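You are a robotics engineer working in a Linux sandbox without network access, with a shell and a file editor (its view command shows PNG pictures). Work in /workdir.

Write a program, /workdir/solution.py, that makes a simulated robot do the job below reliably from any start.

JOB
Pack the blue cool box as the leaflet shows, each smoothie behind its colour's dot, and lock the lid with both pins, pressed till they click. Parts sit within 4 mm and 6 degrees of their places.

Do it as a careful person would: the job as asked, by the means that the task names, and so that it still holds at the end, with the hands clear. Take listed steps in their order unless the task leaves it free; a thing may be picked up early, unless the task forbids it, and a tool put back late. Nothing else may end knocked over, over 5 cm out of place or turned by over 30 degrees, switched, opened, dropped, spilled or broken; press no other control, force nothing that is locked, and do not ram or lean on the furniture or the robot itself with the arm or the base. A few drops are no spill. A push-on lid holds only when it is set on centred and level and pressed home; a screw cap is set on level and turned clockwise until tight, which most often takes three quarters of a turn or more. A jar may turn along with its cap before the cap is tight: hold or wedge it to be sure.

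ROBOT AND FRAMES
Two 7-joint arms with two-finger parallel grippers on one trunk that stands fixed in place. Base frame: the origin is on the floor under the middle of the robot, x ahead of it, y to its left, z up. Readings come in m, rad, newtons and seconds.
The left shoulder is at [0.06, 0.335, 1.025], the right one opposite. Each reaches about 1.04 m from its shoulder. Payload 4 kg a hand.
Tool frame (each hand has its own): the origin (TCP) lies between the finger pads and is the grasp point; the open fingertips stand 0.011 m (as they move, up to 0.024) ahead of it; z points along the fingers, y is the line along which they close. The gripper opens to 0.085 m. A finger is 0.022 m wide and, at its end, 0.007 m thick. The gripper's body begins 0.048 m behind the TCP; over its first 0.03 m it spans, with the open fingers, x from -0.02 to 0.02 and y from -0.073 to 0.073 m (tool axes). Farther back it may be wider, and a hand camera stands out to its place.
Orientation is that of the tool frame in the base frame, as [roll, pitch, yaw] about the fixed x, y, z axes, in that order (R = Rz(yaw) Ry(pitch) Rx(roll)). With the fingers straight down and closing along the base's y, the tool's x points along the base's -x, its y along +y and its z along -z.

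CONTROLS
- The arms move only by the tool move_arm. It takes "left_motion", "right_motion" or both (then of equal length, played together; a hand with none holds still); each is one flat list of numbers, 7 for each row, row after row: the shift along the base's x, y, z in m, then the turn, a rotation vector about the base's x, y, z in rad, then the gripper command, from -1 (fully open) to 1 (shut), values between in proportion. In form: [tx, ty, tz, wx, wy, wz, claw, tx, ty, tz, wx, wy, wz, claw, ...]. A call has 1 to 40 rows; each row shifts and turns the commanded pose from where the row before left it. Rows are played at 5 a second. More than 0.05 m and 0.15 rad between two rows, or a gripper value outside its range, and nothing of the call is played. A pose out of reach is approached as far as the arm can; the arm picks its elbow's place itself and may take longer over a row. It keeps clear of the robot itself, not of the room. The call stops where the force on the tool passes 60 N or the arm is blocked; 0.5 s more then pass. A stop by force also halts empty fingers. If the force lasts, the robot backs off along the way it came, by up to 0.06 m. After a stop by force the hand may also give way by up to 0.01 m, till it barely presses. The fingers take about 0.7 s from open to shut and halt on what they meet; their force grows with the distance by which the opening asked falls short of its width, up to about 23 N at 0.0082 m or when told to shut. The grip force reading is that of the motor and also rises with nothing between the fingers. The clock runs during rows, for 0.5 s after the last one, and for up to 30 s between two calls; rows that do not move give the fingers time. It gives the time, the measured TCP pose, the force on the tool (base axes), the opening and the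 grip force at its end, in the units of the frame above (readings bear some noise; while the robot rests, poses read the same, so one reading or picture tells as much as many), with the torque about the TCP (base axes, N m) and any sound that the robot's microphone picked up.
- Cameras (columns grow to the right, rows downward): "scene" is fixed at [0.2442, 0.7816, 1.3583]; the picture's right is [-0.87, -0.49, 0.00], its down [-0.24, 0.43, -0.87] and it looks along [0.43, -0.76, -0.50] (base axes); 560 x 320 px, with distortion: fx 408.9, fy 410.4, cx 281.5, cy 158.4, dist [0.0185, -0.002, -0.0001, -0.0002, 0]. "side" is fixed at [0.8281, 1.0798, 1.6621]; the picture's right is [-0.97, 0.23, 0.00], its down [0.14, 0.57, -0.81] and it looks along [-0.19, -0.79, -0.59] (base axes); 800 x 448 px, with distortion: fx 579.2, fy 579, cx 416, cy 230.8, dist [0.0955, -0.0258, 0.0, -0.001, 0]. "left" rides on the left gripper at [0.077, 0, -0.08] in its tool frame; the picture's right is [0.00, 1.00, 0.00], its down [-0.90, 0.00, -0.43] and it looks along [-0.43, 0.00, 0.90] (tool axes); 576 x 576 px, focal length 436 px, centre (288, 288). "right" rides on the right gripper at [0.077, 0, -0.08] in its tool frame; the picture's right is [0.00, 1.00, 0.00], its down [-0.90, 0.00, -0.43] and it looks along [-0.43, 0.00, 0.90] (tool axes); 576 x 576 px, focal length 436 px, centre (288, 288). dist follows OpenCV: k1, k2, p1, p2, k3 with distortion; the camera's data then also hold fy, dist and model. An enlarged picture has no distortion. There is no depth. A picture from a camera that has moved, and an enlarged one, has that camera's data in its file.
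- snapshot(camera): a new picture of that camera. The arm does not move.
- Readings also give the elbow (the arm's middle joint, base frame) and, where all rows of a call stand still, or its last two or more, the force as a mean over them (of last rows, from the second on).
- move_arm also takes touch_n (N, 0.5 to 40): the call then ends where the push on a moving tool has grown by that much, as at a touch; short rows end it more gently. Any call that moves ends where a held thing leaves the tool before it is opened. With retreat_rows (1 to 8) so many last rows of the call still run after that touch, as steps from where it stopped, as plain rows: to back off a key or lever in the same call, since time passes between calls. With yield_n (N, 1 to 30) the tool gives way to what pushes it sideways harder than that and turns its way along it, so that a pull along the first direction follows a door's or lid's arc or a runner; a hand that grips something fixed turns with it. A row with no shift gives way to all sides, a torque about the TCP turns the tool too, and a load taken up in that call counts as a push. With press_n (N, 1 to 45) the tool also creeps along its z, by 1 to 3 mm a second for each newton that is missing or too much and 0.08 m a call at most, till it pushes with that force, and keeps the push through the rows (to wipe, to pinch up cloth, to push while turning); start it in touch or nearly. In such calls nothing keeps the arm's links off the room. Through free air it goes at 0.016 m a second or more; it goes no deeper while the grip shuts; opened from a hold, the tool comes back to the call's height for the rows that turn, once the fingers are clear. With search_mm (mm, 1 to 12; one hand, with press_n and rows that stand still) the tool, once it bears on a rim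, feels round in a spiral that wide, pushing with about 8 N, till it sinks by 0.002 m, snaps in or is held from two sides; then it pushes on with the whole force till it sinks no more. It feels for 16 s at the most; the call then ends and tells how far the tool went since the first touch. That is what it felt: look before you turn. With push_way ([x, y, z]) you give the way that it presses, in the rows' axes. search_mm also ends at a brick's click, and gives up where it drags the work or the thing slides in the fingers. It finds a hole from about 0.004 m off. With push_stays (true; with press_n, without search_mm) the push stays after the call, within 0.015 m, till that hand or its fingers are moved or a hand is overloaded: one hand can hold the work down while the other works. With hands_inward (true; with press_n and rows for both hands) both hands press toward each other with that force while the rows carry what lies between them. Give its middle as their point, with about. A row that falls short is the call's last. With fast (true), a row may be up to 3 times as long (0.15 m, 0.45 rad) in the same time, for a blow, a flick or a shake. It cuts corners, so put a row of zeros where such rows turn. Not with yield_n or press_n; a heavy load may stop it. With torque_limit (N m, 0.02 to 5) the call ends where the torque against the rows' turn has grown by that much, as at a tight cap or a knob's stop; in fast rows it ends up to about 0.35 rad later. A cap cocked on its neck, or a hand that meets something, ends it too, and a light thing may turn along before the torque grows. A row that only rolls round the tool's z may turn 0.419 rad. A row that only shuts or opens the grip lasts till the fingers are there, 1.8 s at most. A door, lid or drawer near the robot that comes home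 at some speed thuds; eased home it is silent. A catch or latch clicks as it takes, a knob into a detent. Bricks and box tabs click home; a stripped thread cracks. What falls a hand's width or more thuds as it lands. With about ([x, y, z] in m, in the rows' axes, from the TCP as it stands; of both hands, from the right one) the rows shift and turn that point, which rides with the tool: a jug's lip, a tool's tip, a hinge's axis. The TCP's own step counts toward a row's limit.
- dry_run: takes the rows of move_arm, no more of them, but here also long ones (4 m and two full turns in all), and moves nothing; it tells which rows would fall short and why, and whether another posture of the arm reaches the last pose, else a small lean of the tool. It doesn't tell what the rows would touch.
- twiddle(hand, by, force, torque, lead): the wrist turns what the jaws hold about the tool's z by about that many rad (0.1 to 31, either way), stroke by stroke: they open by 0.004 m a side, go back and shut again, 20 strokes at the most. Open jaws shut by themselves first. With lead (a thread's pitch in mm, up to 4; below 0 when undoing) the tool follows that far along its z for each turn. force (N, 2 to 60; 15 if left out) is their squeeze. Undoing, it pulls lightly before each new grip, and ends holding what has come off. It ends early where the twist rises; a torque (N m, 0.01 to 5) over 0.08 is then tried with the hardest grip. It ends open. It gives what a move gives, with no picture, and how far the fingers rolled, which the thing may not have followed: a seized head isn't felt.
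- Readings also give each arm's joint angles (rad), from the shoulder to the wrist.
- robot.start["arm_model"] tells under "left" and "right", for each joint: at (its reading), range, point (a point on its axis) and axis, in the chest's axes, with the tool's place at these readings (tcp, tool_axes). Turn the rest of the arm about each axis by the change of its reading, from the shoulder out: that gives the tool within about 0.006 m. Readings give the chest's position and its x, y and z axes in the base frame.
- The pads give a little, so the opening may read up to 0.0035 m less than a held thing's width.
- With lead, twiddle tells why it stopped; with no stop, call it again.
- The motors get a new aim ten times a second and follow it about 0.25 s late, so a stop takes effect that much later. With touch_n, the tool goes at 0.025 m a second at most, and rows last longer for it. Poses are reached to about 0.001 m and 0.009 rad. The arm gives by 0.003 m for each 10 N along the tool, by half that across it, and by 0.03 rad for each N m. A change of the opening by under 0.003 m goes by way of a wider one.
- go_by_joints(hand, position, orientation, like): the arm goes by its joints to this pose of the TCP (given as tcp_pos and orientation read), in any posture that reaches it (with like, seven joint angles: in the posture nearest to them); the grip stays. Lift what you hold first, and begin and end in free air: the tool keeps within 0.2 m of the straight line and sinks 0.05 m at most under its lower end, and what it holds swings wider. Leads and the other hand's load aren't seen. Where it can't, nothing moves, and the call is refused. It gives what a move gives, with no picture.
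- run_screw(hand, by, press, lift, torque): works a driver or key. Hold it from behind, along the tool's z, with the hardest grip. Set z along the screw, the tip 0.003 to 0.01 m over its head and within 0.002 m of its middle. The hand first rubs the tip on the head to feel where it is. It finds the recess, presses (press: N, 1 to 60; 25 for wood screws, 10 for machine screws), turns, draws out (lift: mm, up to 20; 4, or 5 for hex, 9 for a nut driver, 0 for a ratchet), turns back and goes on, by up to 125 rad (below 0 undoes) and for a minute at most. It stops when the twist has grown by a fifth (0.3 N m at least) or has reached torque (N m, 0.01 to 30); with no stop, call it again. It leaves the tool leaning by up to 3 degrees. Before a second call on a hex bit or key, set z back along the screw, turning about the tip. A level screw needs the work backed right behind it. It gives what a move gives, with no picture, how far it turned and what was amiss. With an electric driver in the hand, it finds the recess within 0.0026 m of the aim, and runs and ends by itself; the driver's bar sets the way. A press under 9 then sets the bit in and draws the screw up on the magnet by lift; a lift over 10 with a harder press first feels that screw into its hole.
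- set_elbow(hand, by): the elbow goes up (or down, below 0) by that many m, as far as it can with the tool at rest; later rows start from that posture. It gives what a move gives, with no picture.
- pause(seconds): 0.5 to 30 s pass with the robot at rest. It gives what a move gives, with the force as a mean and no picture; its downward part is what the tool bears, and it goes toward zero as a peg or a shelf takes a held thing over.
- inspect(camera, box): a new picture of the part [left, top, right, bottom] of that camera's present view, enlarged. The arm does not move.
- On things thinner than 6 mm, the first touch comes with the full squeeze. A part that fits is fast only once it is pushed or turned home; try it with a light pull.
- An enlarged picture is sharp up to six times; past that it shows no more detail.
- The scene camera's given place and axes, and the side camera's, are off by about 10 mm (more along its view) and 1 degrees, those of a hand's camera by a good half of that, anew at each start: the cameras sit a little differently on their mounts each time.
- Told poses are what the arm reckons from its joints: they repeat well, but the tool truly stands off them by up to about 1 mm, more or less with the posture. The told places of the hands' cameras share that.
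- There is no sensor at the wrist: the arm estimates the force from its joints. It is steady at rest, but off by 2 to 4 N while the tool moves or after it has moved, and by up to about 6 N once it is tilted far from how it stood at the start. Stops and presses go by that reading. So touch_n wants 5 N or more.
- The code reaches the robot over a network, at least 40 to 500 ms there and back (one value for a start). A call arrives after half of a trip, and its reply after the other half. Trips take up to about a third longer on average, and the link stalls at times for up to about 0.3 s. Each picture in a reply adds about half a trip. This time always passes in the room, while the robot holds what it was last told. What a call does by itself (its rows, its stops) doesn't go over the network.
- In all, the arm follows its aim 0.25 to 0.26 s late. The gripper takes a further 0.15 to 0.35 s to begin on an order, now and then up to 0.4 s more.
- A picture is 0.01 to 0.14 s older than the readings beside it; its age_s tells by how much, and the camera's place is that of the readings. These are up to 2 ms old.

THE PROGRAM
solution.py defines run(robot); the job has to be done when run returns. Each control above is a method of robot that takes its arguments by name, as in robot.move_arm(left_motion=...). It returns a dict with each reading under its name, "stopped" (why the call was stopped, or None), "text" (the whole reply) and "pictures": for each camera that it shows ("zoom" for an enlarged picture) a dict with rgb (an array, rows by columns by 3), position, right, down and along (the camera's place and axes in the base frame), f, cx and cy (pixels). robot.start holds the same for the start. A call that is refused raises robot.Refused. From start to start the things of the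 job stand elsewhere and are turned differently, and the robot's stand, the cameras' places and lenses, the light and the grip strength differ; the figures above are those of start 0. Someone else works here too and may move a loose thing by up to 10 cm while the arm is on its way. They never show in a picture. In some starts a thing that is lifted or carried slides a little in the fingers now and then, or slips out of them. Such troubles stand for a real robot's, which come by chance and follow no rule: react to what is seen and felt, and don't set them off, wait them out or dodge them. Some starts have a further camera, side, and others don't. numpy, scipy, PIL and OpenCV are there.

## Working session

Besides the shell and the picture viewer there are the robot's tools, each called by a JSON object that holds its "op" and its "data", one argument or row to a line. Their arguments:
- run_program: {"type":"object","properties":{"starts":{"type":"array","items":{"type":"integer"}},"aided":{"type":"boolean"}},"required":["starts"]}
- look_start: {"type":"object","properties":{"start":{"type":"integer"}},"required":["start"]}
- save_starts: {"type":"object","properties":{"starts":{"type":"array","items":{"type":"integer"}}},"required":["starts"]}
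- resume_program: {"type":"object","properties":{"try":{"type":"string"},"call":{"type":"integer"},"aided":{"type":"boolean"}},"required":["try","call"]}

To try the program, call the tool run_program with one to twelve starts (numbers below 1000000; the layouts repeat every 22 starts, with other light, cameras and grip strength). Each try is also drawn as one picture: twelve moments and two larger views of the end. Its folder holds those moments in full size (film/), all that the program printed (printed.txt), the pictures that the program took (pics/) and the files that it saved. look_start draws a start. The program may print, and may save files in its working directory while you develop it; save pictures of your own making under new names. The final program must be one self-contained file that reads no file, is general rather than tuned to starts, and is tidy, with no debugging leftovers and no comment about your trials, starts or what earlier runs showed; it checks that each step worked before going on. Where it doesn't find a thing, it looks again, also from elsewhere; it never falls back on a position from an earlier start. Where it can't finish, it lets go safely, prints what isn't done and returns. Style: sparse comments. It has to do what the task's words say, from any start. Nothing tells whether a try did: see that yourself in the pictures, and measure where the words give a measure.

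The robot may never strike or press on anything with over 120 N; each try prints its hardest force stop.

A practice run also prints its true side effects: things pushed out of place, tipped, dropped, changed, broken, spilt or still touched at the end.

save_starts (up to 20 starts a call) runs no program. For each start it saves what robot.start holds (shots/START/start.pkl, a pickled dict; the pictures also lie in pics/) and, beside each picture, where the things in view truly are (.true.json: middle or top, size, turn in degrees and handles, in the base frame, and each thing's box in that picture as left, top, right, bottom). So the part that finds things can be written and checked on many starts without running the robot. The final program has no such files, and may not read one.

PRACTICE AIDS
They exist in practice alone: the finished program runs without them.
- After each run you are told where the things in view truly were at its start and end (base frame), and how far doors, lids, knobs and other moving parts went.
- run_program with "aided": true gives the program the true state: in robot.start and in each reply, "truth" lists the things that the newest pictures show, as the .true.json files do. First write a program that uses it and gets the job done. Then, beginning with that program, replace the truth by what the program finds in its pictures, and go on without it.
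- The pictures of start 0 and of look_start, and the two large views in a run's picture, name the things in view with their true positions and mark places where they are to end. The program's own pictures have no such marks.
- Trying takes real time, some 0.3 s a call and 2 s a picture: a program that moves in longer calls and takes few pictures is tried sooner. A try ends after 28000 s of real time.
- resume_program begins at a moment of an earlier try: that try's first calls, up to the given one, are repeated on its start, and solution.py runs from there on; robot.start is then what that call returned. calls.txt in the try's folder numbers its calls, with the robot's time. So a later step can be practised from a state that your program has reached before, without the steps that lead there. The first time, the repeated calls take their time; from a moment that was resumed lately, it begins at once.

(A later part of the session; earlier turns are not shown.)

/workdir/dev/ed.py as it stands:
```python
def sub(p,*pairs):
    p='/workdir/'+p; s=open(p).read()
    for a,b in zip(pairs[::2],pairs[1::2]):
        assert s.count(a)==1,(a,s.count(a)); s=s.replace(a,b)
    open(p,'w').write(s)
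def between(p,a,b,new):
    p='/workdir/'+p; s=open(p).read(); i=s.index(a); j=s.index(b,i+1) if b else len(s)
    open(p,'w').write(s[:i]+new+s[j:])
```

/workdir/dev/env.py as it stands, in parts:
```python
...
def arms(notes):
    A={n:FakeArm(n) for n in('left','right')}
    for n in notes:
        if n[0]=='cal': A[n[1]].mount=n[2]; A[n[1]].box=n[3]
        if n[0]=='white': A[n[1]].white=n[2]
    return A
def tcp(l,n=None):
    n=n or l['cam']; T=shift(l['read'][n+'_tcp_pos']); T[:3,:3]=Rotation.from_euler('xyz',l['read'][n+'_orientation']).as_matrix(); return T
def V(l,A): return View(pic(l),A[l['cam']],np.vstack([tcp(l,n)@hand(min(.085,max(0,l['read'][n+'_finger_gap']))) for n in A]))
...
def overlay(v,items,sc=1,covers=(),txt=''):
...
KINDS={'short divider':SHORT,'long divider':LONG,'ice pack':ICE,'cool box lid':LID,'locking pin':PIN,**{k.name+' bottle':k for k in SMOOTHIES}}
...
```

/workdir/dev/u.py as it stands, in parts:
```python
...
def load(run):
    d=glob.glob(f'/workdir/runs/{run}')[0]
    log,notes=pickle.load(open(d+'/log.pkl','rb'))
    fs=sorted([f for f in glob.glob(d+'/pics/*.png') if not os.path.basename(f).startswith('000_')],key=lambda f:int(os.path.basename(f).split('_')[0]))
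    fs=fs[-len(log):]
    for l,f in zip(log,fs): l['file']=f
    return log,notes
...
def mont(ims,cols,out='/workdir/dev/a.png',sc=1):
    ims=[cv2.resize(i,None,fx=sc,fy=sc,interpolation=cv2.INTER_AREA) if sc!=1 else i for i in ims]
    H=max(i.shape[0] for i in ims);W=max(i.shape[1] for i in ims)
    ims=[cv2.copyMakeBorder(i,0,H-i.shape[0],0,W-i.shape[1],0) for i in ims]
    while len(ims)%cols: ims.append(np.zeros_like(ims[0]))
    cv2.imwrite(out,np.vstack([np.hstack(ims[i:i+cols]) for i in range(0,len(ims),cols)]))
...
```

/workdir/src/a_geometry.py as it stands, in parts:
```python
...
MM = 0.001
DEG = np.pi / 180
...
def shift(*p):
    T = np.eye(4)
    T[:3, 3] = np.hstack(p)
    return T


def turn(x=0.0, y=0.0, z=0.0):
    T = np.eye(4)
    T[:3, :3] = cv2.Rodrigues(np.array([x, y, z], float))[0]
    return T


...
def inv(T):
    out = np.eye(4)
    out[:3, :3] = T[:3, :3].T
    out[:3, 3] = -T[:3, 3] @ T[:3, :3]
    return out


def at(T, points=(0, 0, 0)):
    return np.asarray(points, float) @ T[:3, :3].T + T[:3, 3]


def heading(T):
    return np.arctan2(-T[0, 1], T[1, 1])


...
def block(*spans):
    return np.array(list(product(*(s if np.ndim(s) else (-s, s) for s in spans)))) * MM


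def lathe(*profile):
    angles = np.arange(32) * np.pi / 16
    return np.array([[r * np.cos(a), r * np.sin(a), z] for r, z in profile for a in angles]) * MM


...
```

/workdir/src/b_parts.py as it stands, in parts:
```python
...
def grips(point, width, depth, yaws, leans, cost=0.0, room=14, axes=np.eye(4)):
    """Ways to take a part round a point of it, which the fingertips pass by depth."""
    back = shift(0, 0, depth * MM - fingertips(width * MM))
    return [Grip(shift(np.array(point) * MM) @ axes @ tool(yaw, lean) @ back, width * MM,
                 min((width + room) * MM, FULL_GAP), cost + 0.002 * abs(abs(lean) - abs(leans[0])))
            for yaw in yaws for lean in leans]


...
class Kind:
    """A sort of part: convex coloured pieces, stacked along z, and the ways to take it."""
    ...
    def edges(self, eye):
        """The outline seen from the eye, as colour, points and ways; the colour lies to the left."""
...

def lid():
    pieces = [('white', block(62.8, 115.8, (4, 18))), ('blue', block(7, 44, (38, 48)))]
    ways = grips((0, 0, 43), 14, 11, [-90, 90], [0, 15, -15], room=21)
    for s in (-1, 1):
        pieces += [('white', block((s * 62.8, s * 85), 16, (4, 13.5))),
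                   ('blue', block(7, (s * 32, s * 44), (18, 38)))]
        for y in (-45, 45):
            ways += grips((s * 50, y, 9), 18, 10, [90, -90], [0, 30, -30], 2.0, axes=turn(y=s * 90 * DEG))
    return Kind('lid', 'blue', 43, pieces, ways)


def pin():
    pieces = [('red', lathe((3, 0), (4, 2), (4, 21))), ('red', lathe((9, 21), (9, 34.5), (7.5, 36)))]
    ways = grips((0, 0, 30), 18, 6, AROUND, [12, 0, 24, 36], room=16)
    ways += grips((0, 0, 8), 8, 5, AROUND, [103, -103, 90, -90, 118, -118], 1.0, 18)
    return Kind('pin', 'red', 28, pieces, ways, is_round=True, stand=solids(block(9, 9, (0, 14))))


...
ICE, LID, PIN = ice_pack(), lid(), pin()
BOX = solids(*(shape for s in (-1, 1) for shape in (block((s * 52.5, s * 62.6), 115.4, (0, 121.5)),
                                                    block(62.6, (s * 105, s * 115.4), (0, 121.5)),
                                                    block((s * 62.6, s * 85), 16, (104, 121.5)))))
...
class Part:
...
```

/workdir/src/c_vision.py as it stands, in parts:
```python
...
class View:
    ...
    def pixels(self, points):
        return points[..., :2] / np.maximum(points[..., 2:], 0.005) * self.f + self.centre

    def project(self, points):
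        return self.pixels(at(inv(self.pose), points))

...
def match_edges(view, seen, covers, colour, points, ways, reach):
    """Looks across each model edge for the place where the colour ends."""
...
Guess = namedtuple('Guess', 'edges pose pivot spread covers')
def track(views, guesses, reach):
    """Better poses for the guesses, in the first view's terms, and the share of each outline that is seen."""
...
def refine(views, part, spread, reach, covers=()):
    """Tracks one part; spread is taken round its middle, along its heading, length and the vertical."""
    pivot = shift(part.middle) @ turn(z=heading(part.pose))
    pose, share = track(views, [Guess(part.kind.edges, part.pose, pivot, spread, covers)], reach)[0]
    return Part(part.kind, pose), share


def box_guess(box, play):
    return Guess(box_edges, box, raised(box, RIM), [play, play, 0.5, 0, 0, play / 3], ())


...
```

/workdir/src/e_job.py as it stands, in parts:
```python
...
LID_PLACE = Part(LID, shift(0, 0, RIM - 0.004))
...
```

View /workdir/dev/a.png

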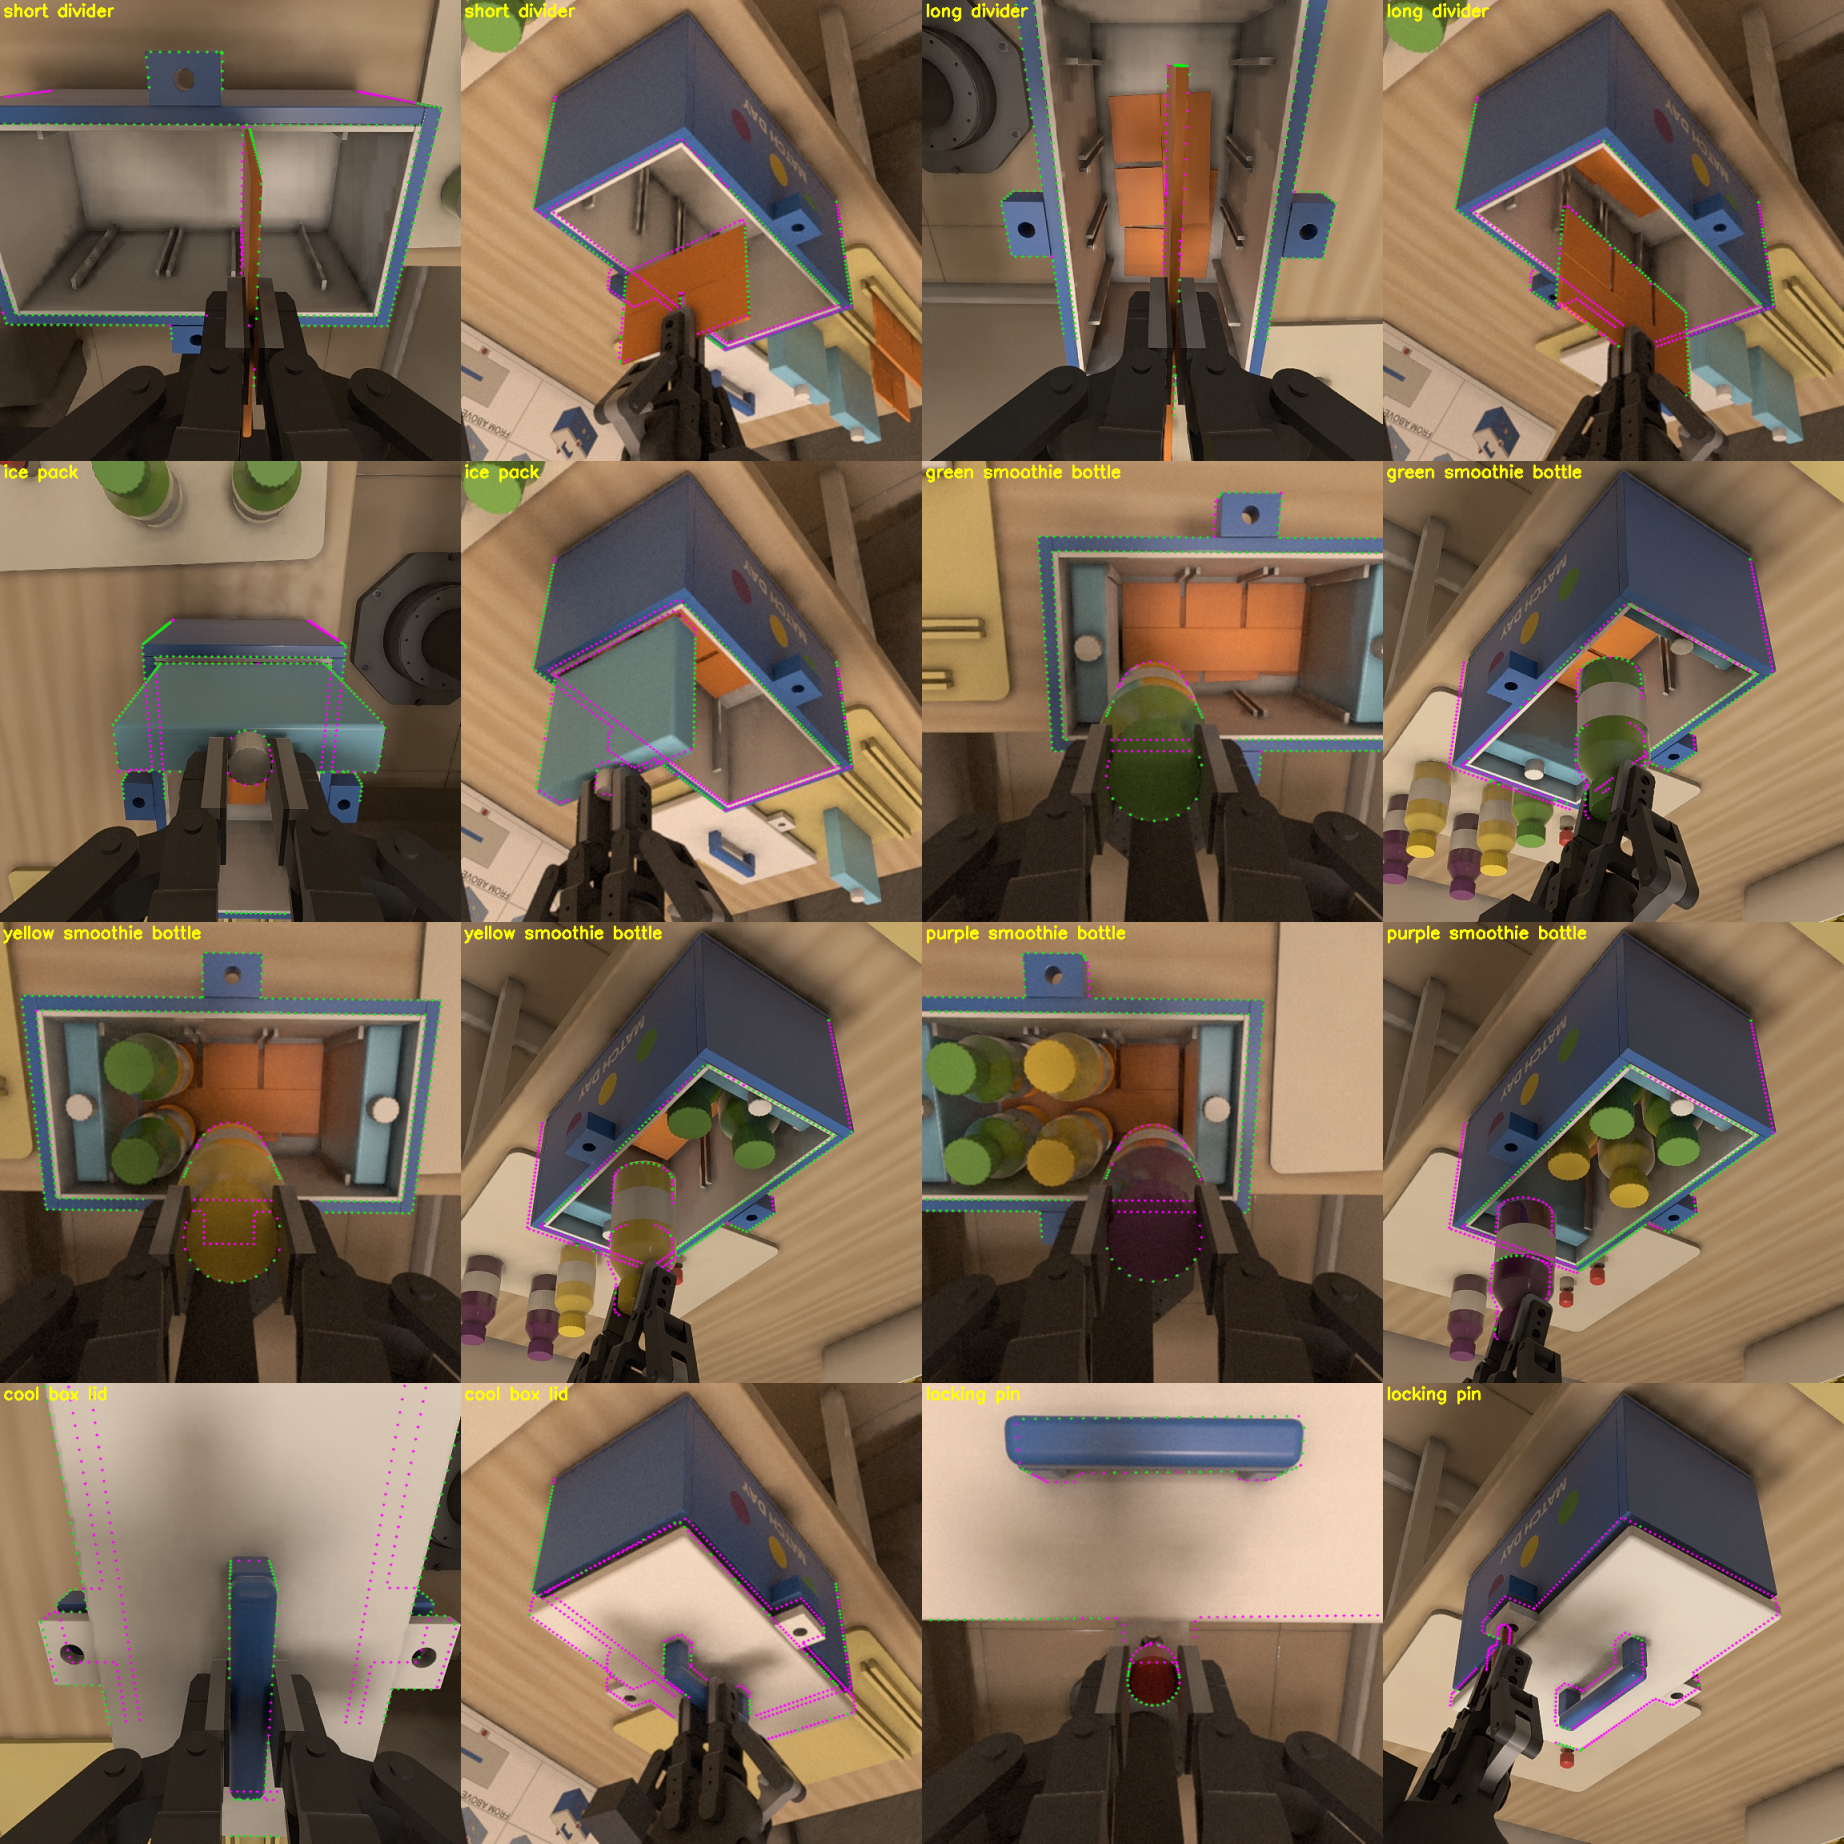

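```bash
cd /workdir/dev && python3 u.py 007_start8 6 .5 63:84; python3 - <<'E'
from env import *
log,notes=load('007_start8')
for i in (64,65,70,83,len(log)-1):
    if i<len(log): print(i,[t for t in log[i]['truth'] if 'lid' in t['name'] or t['name']=='blue cool box'])
E
```

```text
64 [{'name': 'blue cool box', 'centre': [0.584, -0.018, 0.801], 'size': [0.232, 0.17, 0.122], 'yaw': -90.0, 'tilt': 0, 'foot_top_z': [0.74, 0.862]}, {'name': 'cool box lid', 'centre': [0.775, 0.31, 0.772], 'size': [0.232, 0.17, 0.048], 'yaw': -89.0, 'tilt': 0, 'foot_top_z': [0.748, 0.796]}]
65 [{'name': 'blue cool box', 'centre': [0.584, -0.018, 0.801], 'size': [0.232, 0.17, 0.122], 'yaw': -90.0, 'tilt': 0, 'foot_top_z': [0.74, 0.862]}, {'name': 'cool box lid', 'centre': [0.775, 0.31, 0.772], 'size': [0.232, 0.17, 0.048], 'yaw': -89.0, 'tilt': 0, 'foot_top_z': [0.748, 0.796]}]
70 [{'name': 'blue cool box', 'centre': [0.584, -0.018, 0.801], 'size': [0.232, 0.17, 0.122], 'yaw': -90.0, 'tilt': 0, 'foot_top_z': [0.74, 0.862]}, {'name': 'cool box lid', 'centre': [0.585, -0.018, 0.888], 'size': [0.232, 0.17, 0.048], 'yaw': -90.0, 'tilt': 0, 'foot_top_z': [0.863, 0.913]}]
83 [{'name': 'blue cool box', 'centre': [0.584, -0.018, 0.801], 'size': [0.232, 0.17, 0.122], 'yaw': -90.0, 'tilt': 0, 'foot_top_z': [0.74, 0.862]}, {'name': 'cool box lid', 'centre': [0.586, -0.008, 0.893], 'size': [0.232, 0.17, 0.048], 'yaw': -83.0, 'tilt': 8, 'foot_top_z': [0.857, 0.928]}]
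83 [{'name': 'blue cool box', 'centre': [0.584, -0.018, 0.801], 'size': [0.232, 0.17, 0.122], 'yaw': -90.0, 'tilt': 0, 'foot_top_z': [0.74, 0.862]}, {'name': 'cool box lid', 'centre': [0.586, -0.008, 0.893], 'size': [0.232, 0.17, 0.048], 'yaw': -83.0, 'tilt': 8, 'foot_top_z': [0.857, 0.928]}]
```

View /workdir/dev/a.png

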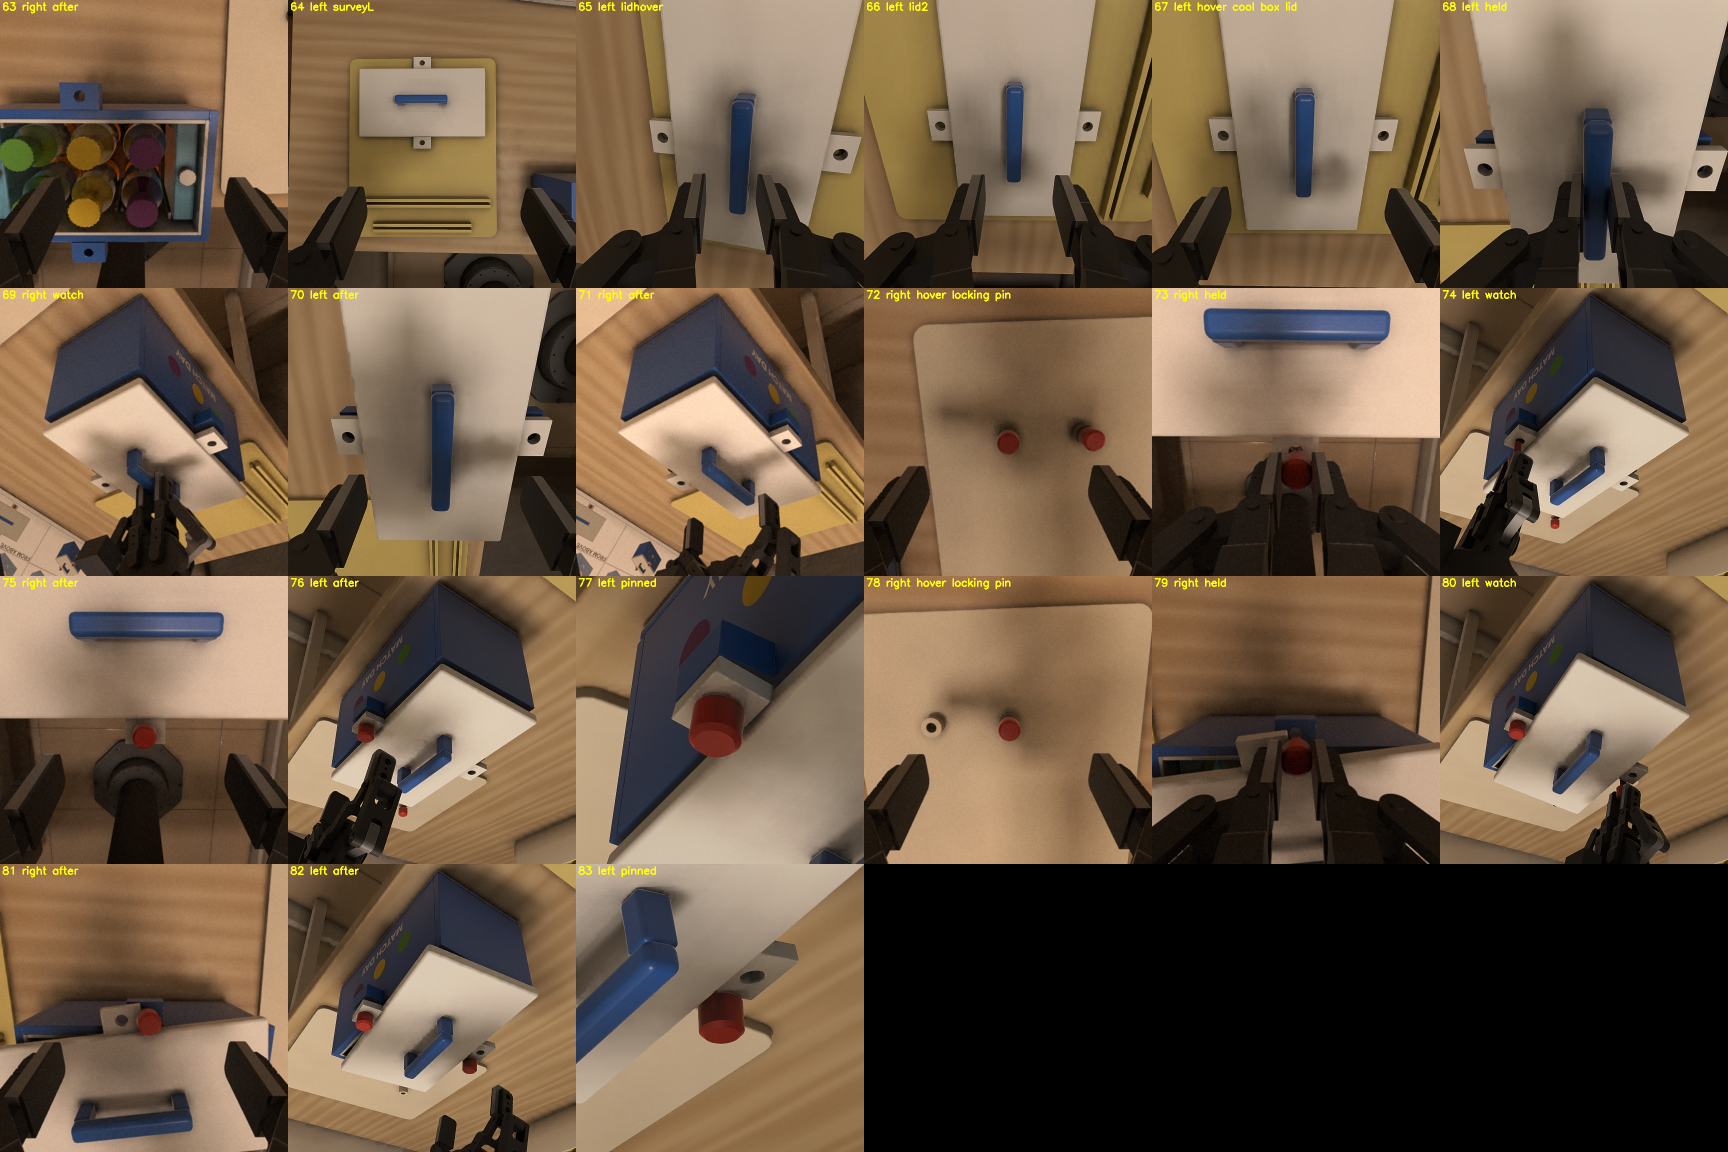

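```bash
cd /workdir/dev && cat > t10.py <<'E'
from env import *
s=int(sys.argv[1])
log,notes=load(f'007_start{s}'); A=arms(pickle.load(open('cal.pkl','rb'))[s])
print([(i,l['tag']) for i,l in enumerate(log)][62:])
ims=[]
idx=[i for i,l in enumerate(log) if any(t['name']=='cool box lid' and abs(t['centre'][2]-.881)<.0015 for t in l['truth'])]
print(idx)
vs=[V(log[i],A) for i in idx]
box=A['right'].box
vs.sort(key=lambda v:v.arm.name!='right')
p,sh=refine(vs,Part(LID,box@LID_PLACE.pose),[3,3,3,.3,.3,1],.006)
print(sh,np.round(at(inv(box@LID_PLACE.pose)@p.pose)*1000,1))
mont([overlay(v,[(p.pose,LID.edges)]) for v in vs[:9]],3,sc=1)
E
python3 t10.py 2
```

```text
[(62, 'watch'), (63, 'after'), (64, 'surveyL'), (65, 'lidhover'), (66, 'lid2'), (67, 'hover cool box lid'), (68, 'held'), (69, 'watch'), (70, 'after'), (71, 'after'), (72, 'hover locking pin'), (73, 'held'), (74, 'watch'), (75, 'after'), (76, 'after'), (77, 'pinned'), (78, 'hover locking pin'), (79, 'held'), (80, 'watch'), (81, 'after'), (82, 'after'), (83, 'pinned')]
[70, 71, 72, 73, 74, 75, 76, 77, 78, 79, 80, 81, 82, 83]
0.6072013093289689 [-0.4 -0.8 -3. ]
```

View /workdir/dev/a.png

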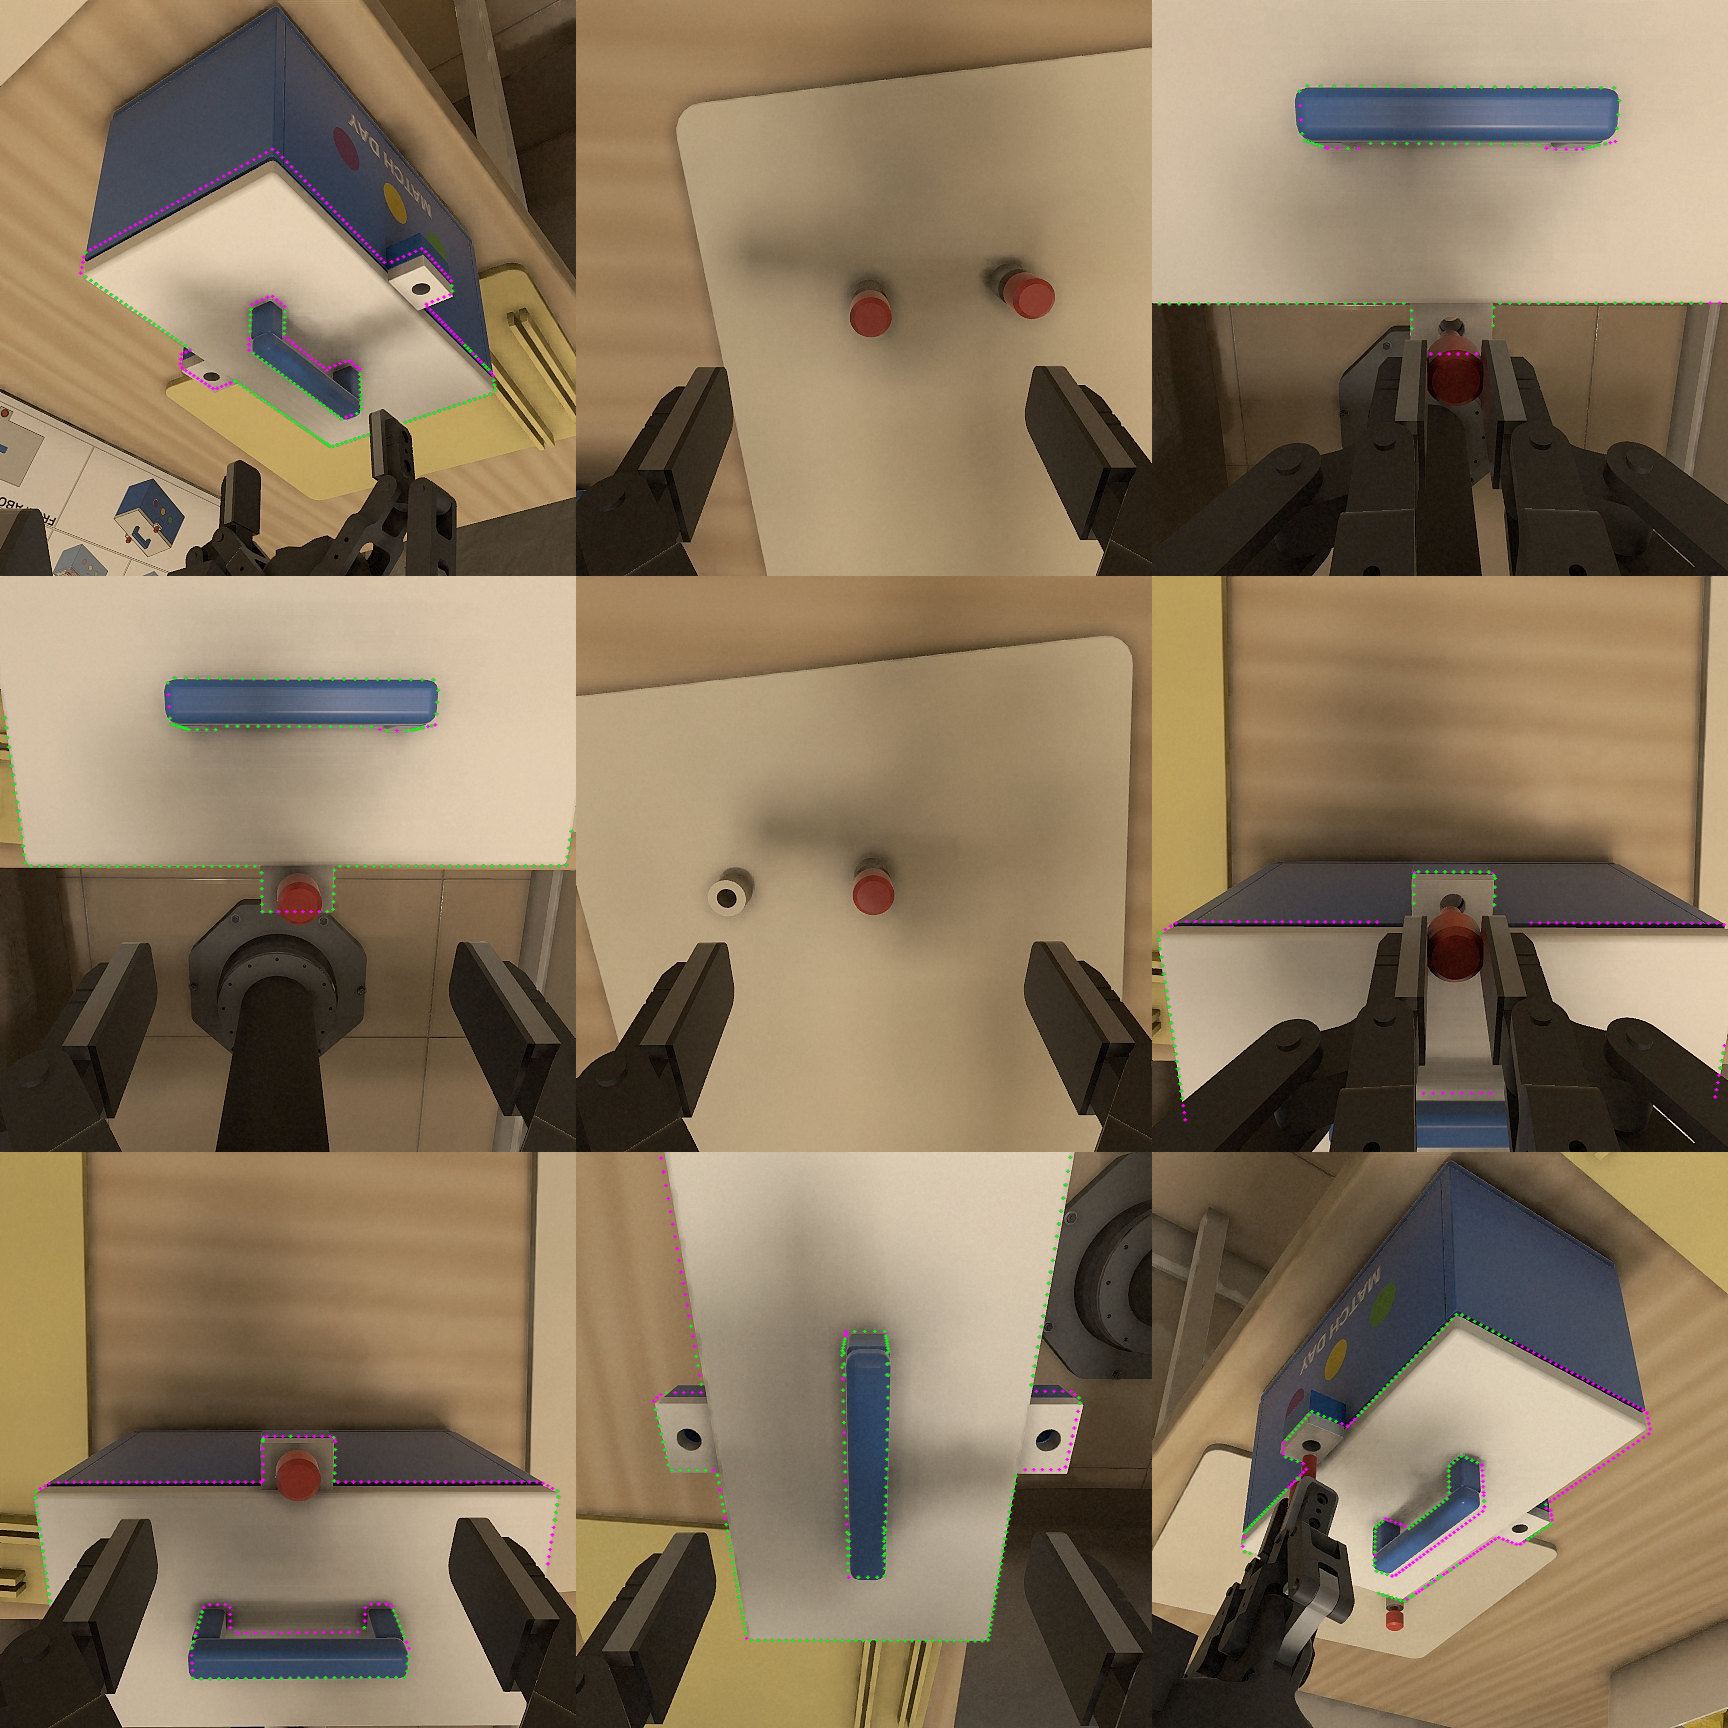

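```bash
cd /workdir/dev && cat > t11.py <<'E'
from env import *
C=pickle.load(open('cal.pkl','rb'))
def bevelled(cut,*spans):
    c=block(*spans); out=np.sign(c-c.mean(0))*cut*MM
    return np.vstack([c-out*(1-e) for e in np.eye(3)])
P=dict(px=62.8,py=115.8,p0=4.3,p1=16,pc=1.5,t0=4.3,t1=12.5,tx=85,ty=16,hx=7,hy=45,h0=38,h1=48,hc=1.8,q0=33,q1=45,qx=7,qc=1.2)
def make(p):
    pieces=[('white',bevelled(p['pc'],p['px'],p['py'],(p['p0'],p['p1']))),('blue',bevelled(p['hc'],p['hx'],p['hy'],(p['h0'],p['h1'])))]
    for s in(-1,1): pieces+=[('white',block((s*60,s*p['tx']),p['ty'],(p['t0'],p['t1']))),('blue',bevelled(p['qc'],p['qx'],(s*p['q0'],s*p['q1']),(p['p1'],p['h0']+1)))]
    return Kind('lid','blue',43,pieces,[])
D=[]
for s in (1,2,3,4,10,15,16,21):
    log,notes=load(f'007_start{s}'); A=arms(C[s])
    idx=[i for i,l in enumerate(log) if l['tag'] in('after','watch') and any(t['name']=='cool box lid' and abs(t['centre'][2]-.881)<.0015 and t['tilt']==0 for t in l['truth'])]
    print(s,idx)
    if idx: D.append(([V(log[i],A) for i in idx],A['right'].box))
def run(P):
    K=make(P); M=[]
    for vs,box in D:
        vs.sort(key=lambda v:v.arm.name!='right')
        pose=shift(at(box)[:2],.7405)@turn(z=heading(box))@LID_PLACE.pose
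        p,sh=refine(vs,Part(K,pose),[3,3,0,0,0,1],.006)
        for v in vs:
            q,s2=refine([v],p,[.7,.7,.3,0,0,0],.003); M.append((v,q.pose,s2))
    return M
def score(P,M):
    K=make(P); tot=0;n=0
    for v,pose,_ in M:
        seen=inv(v.pose)@pose
        for e in K.edges(at(inv(seen))):
            pts,found,out,c=match_edges(v,seen,(),*e,.003)
            n+=c
            if len(pts): r=((v.pixels(at(seen,pts))-found)*out).sum(1); tot+=(1/(1+(r/1.2)**2)).sum()
    return tot/n
for it,st in enumerate((1,.6,.3)):
    M=run(P); best=score(P,M); print(np.mean([m[2] for m in M]),best)
    for k in P:
        for d in(st,-st):
            ok=False
            while True:
                Q=dict(P); Q[k]=round(P[k]+d,2); sc=score(Q,M) if Q[k]>0 else 0
                if sc>best+.0003: P,best,ok=Q,sc,True
                else: break
            if ok: break
    print(P,flush=True)
M=run(P);K=make(P)
mont([overlay(v,[(p,K.edges)]) for v,p,_ in M[:9]],3,sc=1)
E
time timeout 560 python3 t11.py
```

```text
1 [70, 71, 74, 75, 76, 80, 81, 82]
2 [70, 71, 74, 75, 76, 80, 81, 82]
3 [69, 70, 73, 74, 75]
4 [70, 71, 74, 75, 76, 80, 81, 82]
10 [68, 69, 72, 73, 74, 78, 79, 80]
15 [70, 71, 74, 75, 76, 80, 81, 82]
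16 [70, 71, 74, 75, 76, 80, 81, 82]
21 [70, 71, 74, 75, 76, 80, 81, 82]
0.741068478511753 0.6450777370113006
{'px': 62.8, 'py': 115.8, 'p0': 4.3, 'p1': 16, 'pc': 1.5, 't0': 4.3, 't1': 12.5, 'tx': 85, 'ty': 16, 'hx': 6, 'hy': 44, 'h0': 35, 'h1': 47, 'hc': 1.8, 'q0': 34, 'q1': 45, 'qx': 7, 'qc': 1.2}
0.831876774299325 0.7266956937943392
{'px': 62.8, 'py': 115.8, 'p0': 4.3, 'p1': 16, 'pc': 1.5, 't0': 4.3, 't1': 11.9, 'tx': 85, 'ty': 16, 'hx': 6, 'hy': 44.6, 'h0': 35, 'h1': 47, 'hc': 1.8, 'q0': 33.4, 'q1': 44.4, 'qx': 7, 'qc': 1.2}
0.8330904344061767 0.7437608223211739
{'px': 62.8, 'py': 115.8, 'p0': 4.3, 'p1': 16, 'pc': 1.5, 't0': 4.3, 't1': 11.9, 'tx': 85, 'ty': 16, 'hx': 6.3, 'hy': 44.6, 'h0': 35.3, 'h1': 46.7, 'hc': 1.8, 'q0': 33.7, 'q1': 44.4, 'qx': 7, 'qc': 1.2}
real	0m51.408s
user	0m55.042s
sys	0m0.940s
```

View /workdir/dev/a.png

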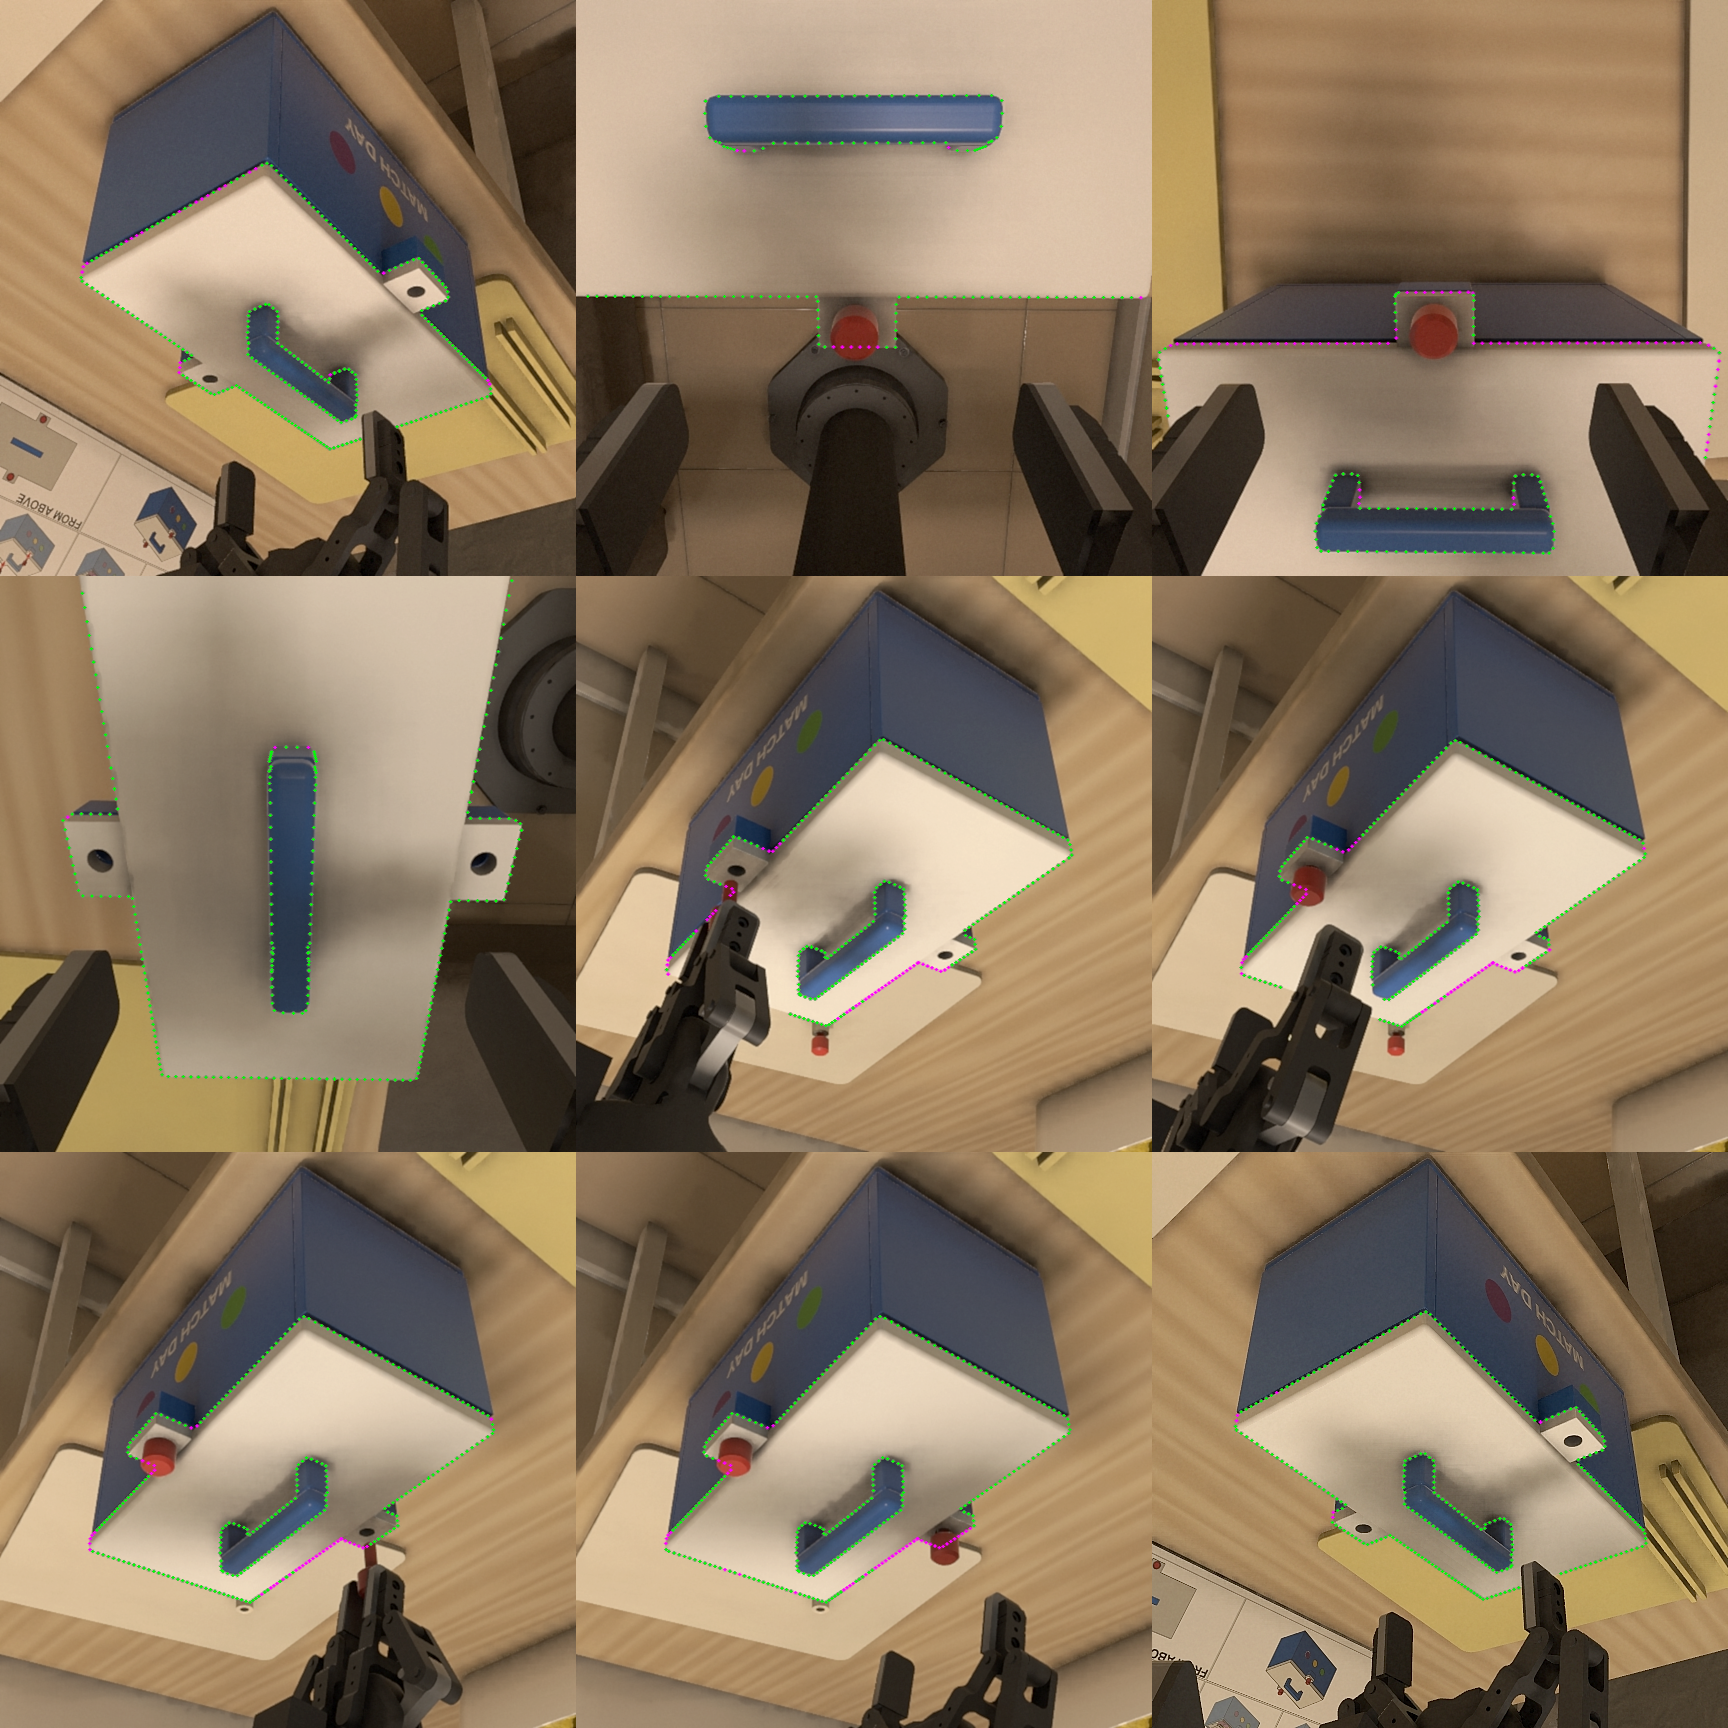

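```bash
cd /workdir/dev && python3 - <<'E'
from ed import *
sub('src/a_geometry.py','def lathe(','''def bevelled(cut, *spans):
    corners = block(*spans)
    inward = np.sign(corners.mean(0) - corners) * cut * MM
    return np.vstack([corners + inward * (1 - axis) for axis in np.eye(3)])


def lathe(''')
between('src/b_parts.py','def lid():','def pin():','''def lid():
    pieces = [('white', bevelled(1.5, 62.8, 115.8, (4.3, 16))), ('blue', bevelled(1.8, 6.5, 44.6, (35.3, 47)))]
    ways = grips((0, 0, 41.5), 14, 11, [-90, 90], [0, 15, -15], room=21)
    for s in (-1, 1):
        pieces += [('white', block((s * 61, s * 85), 16, (4.3, 12))),
                   ('blue', bevelled(1.2, 7, (s * 33.7, s * 44.4), (16, 36)))]
        for y in (-45, 45):
            ways += grips((s * 50, y, 8), 16, 10, [90, -90], [0, 30, -30], 2.0, axes=turn(y=s * 90 * DEG))
    return Kind('lid', 'blue', 41, pieces, ways)


''')
E
cat > t12.py <<'E'
from env import *
C=pickle.load(open('cal.pkl','rb'))
ims=[]
for s in (2,15):
    log,notes=load(f'007_start{s}'); A=arms(C[s])
    for n in notes:
        if n[0]!='held' or not('bottle' in n[1]): continue
        _,name,i,pose=n; k=KINDS[name]; l=log[i]; vs=[V(l,A),V(log[i+1],A)]; box=A[l['cam']].box
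        pads=tcp(l)@shift(0,0,.016)
        ref=box_guess(box,3)._replace(covers=[pose@k.solids])
        (p,sh),(b,sb)=track(vs,[Guess(k.edges,pose,pads,[3,.7,5,.3,3,.3],[box@BOX]),ref],.01)
        if len(ims)%4==0 or 1:
          for v in vs:
            sc=3 if v is vs[1] else 1.6
            im=overlay(v,[(p,k.edges)],sc=sc); u,w=(v.project(at(p,[0,0,.055 if v is vs[1] else .07]))*sc).astype(int)
            ims.append(im[max(0,w-230):w+230,max(0,u-140):u+140])
mont([i for k,i in enumerate(ims) if k%4<2],6)
E
python3 t12.py
```

```text
(no output)
```

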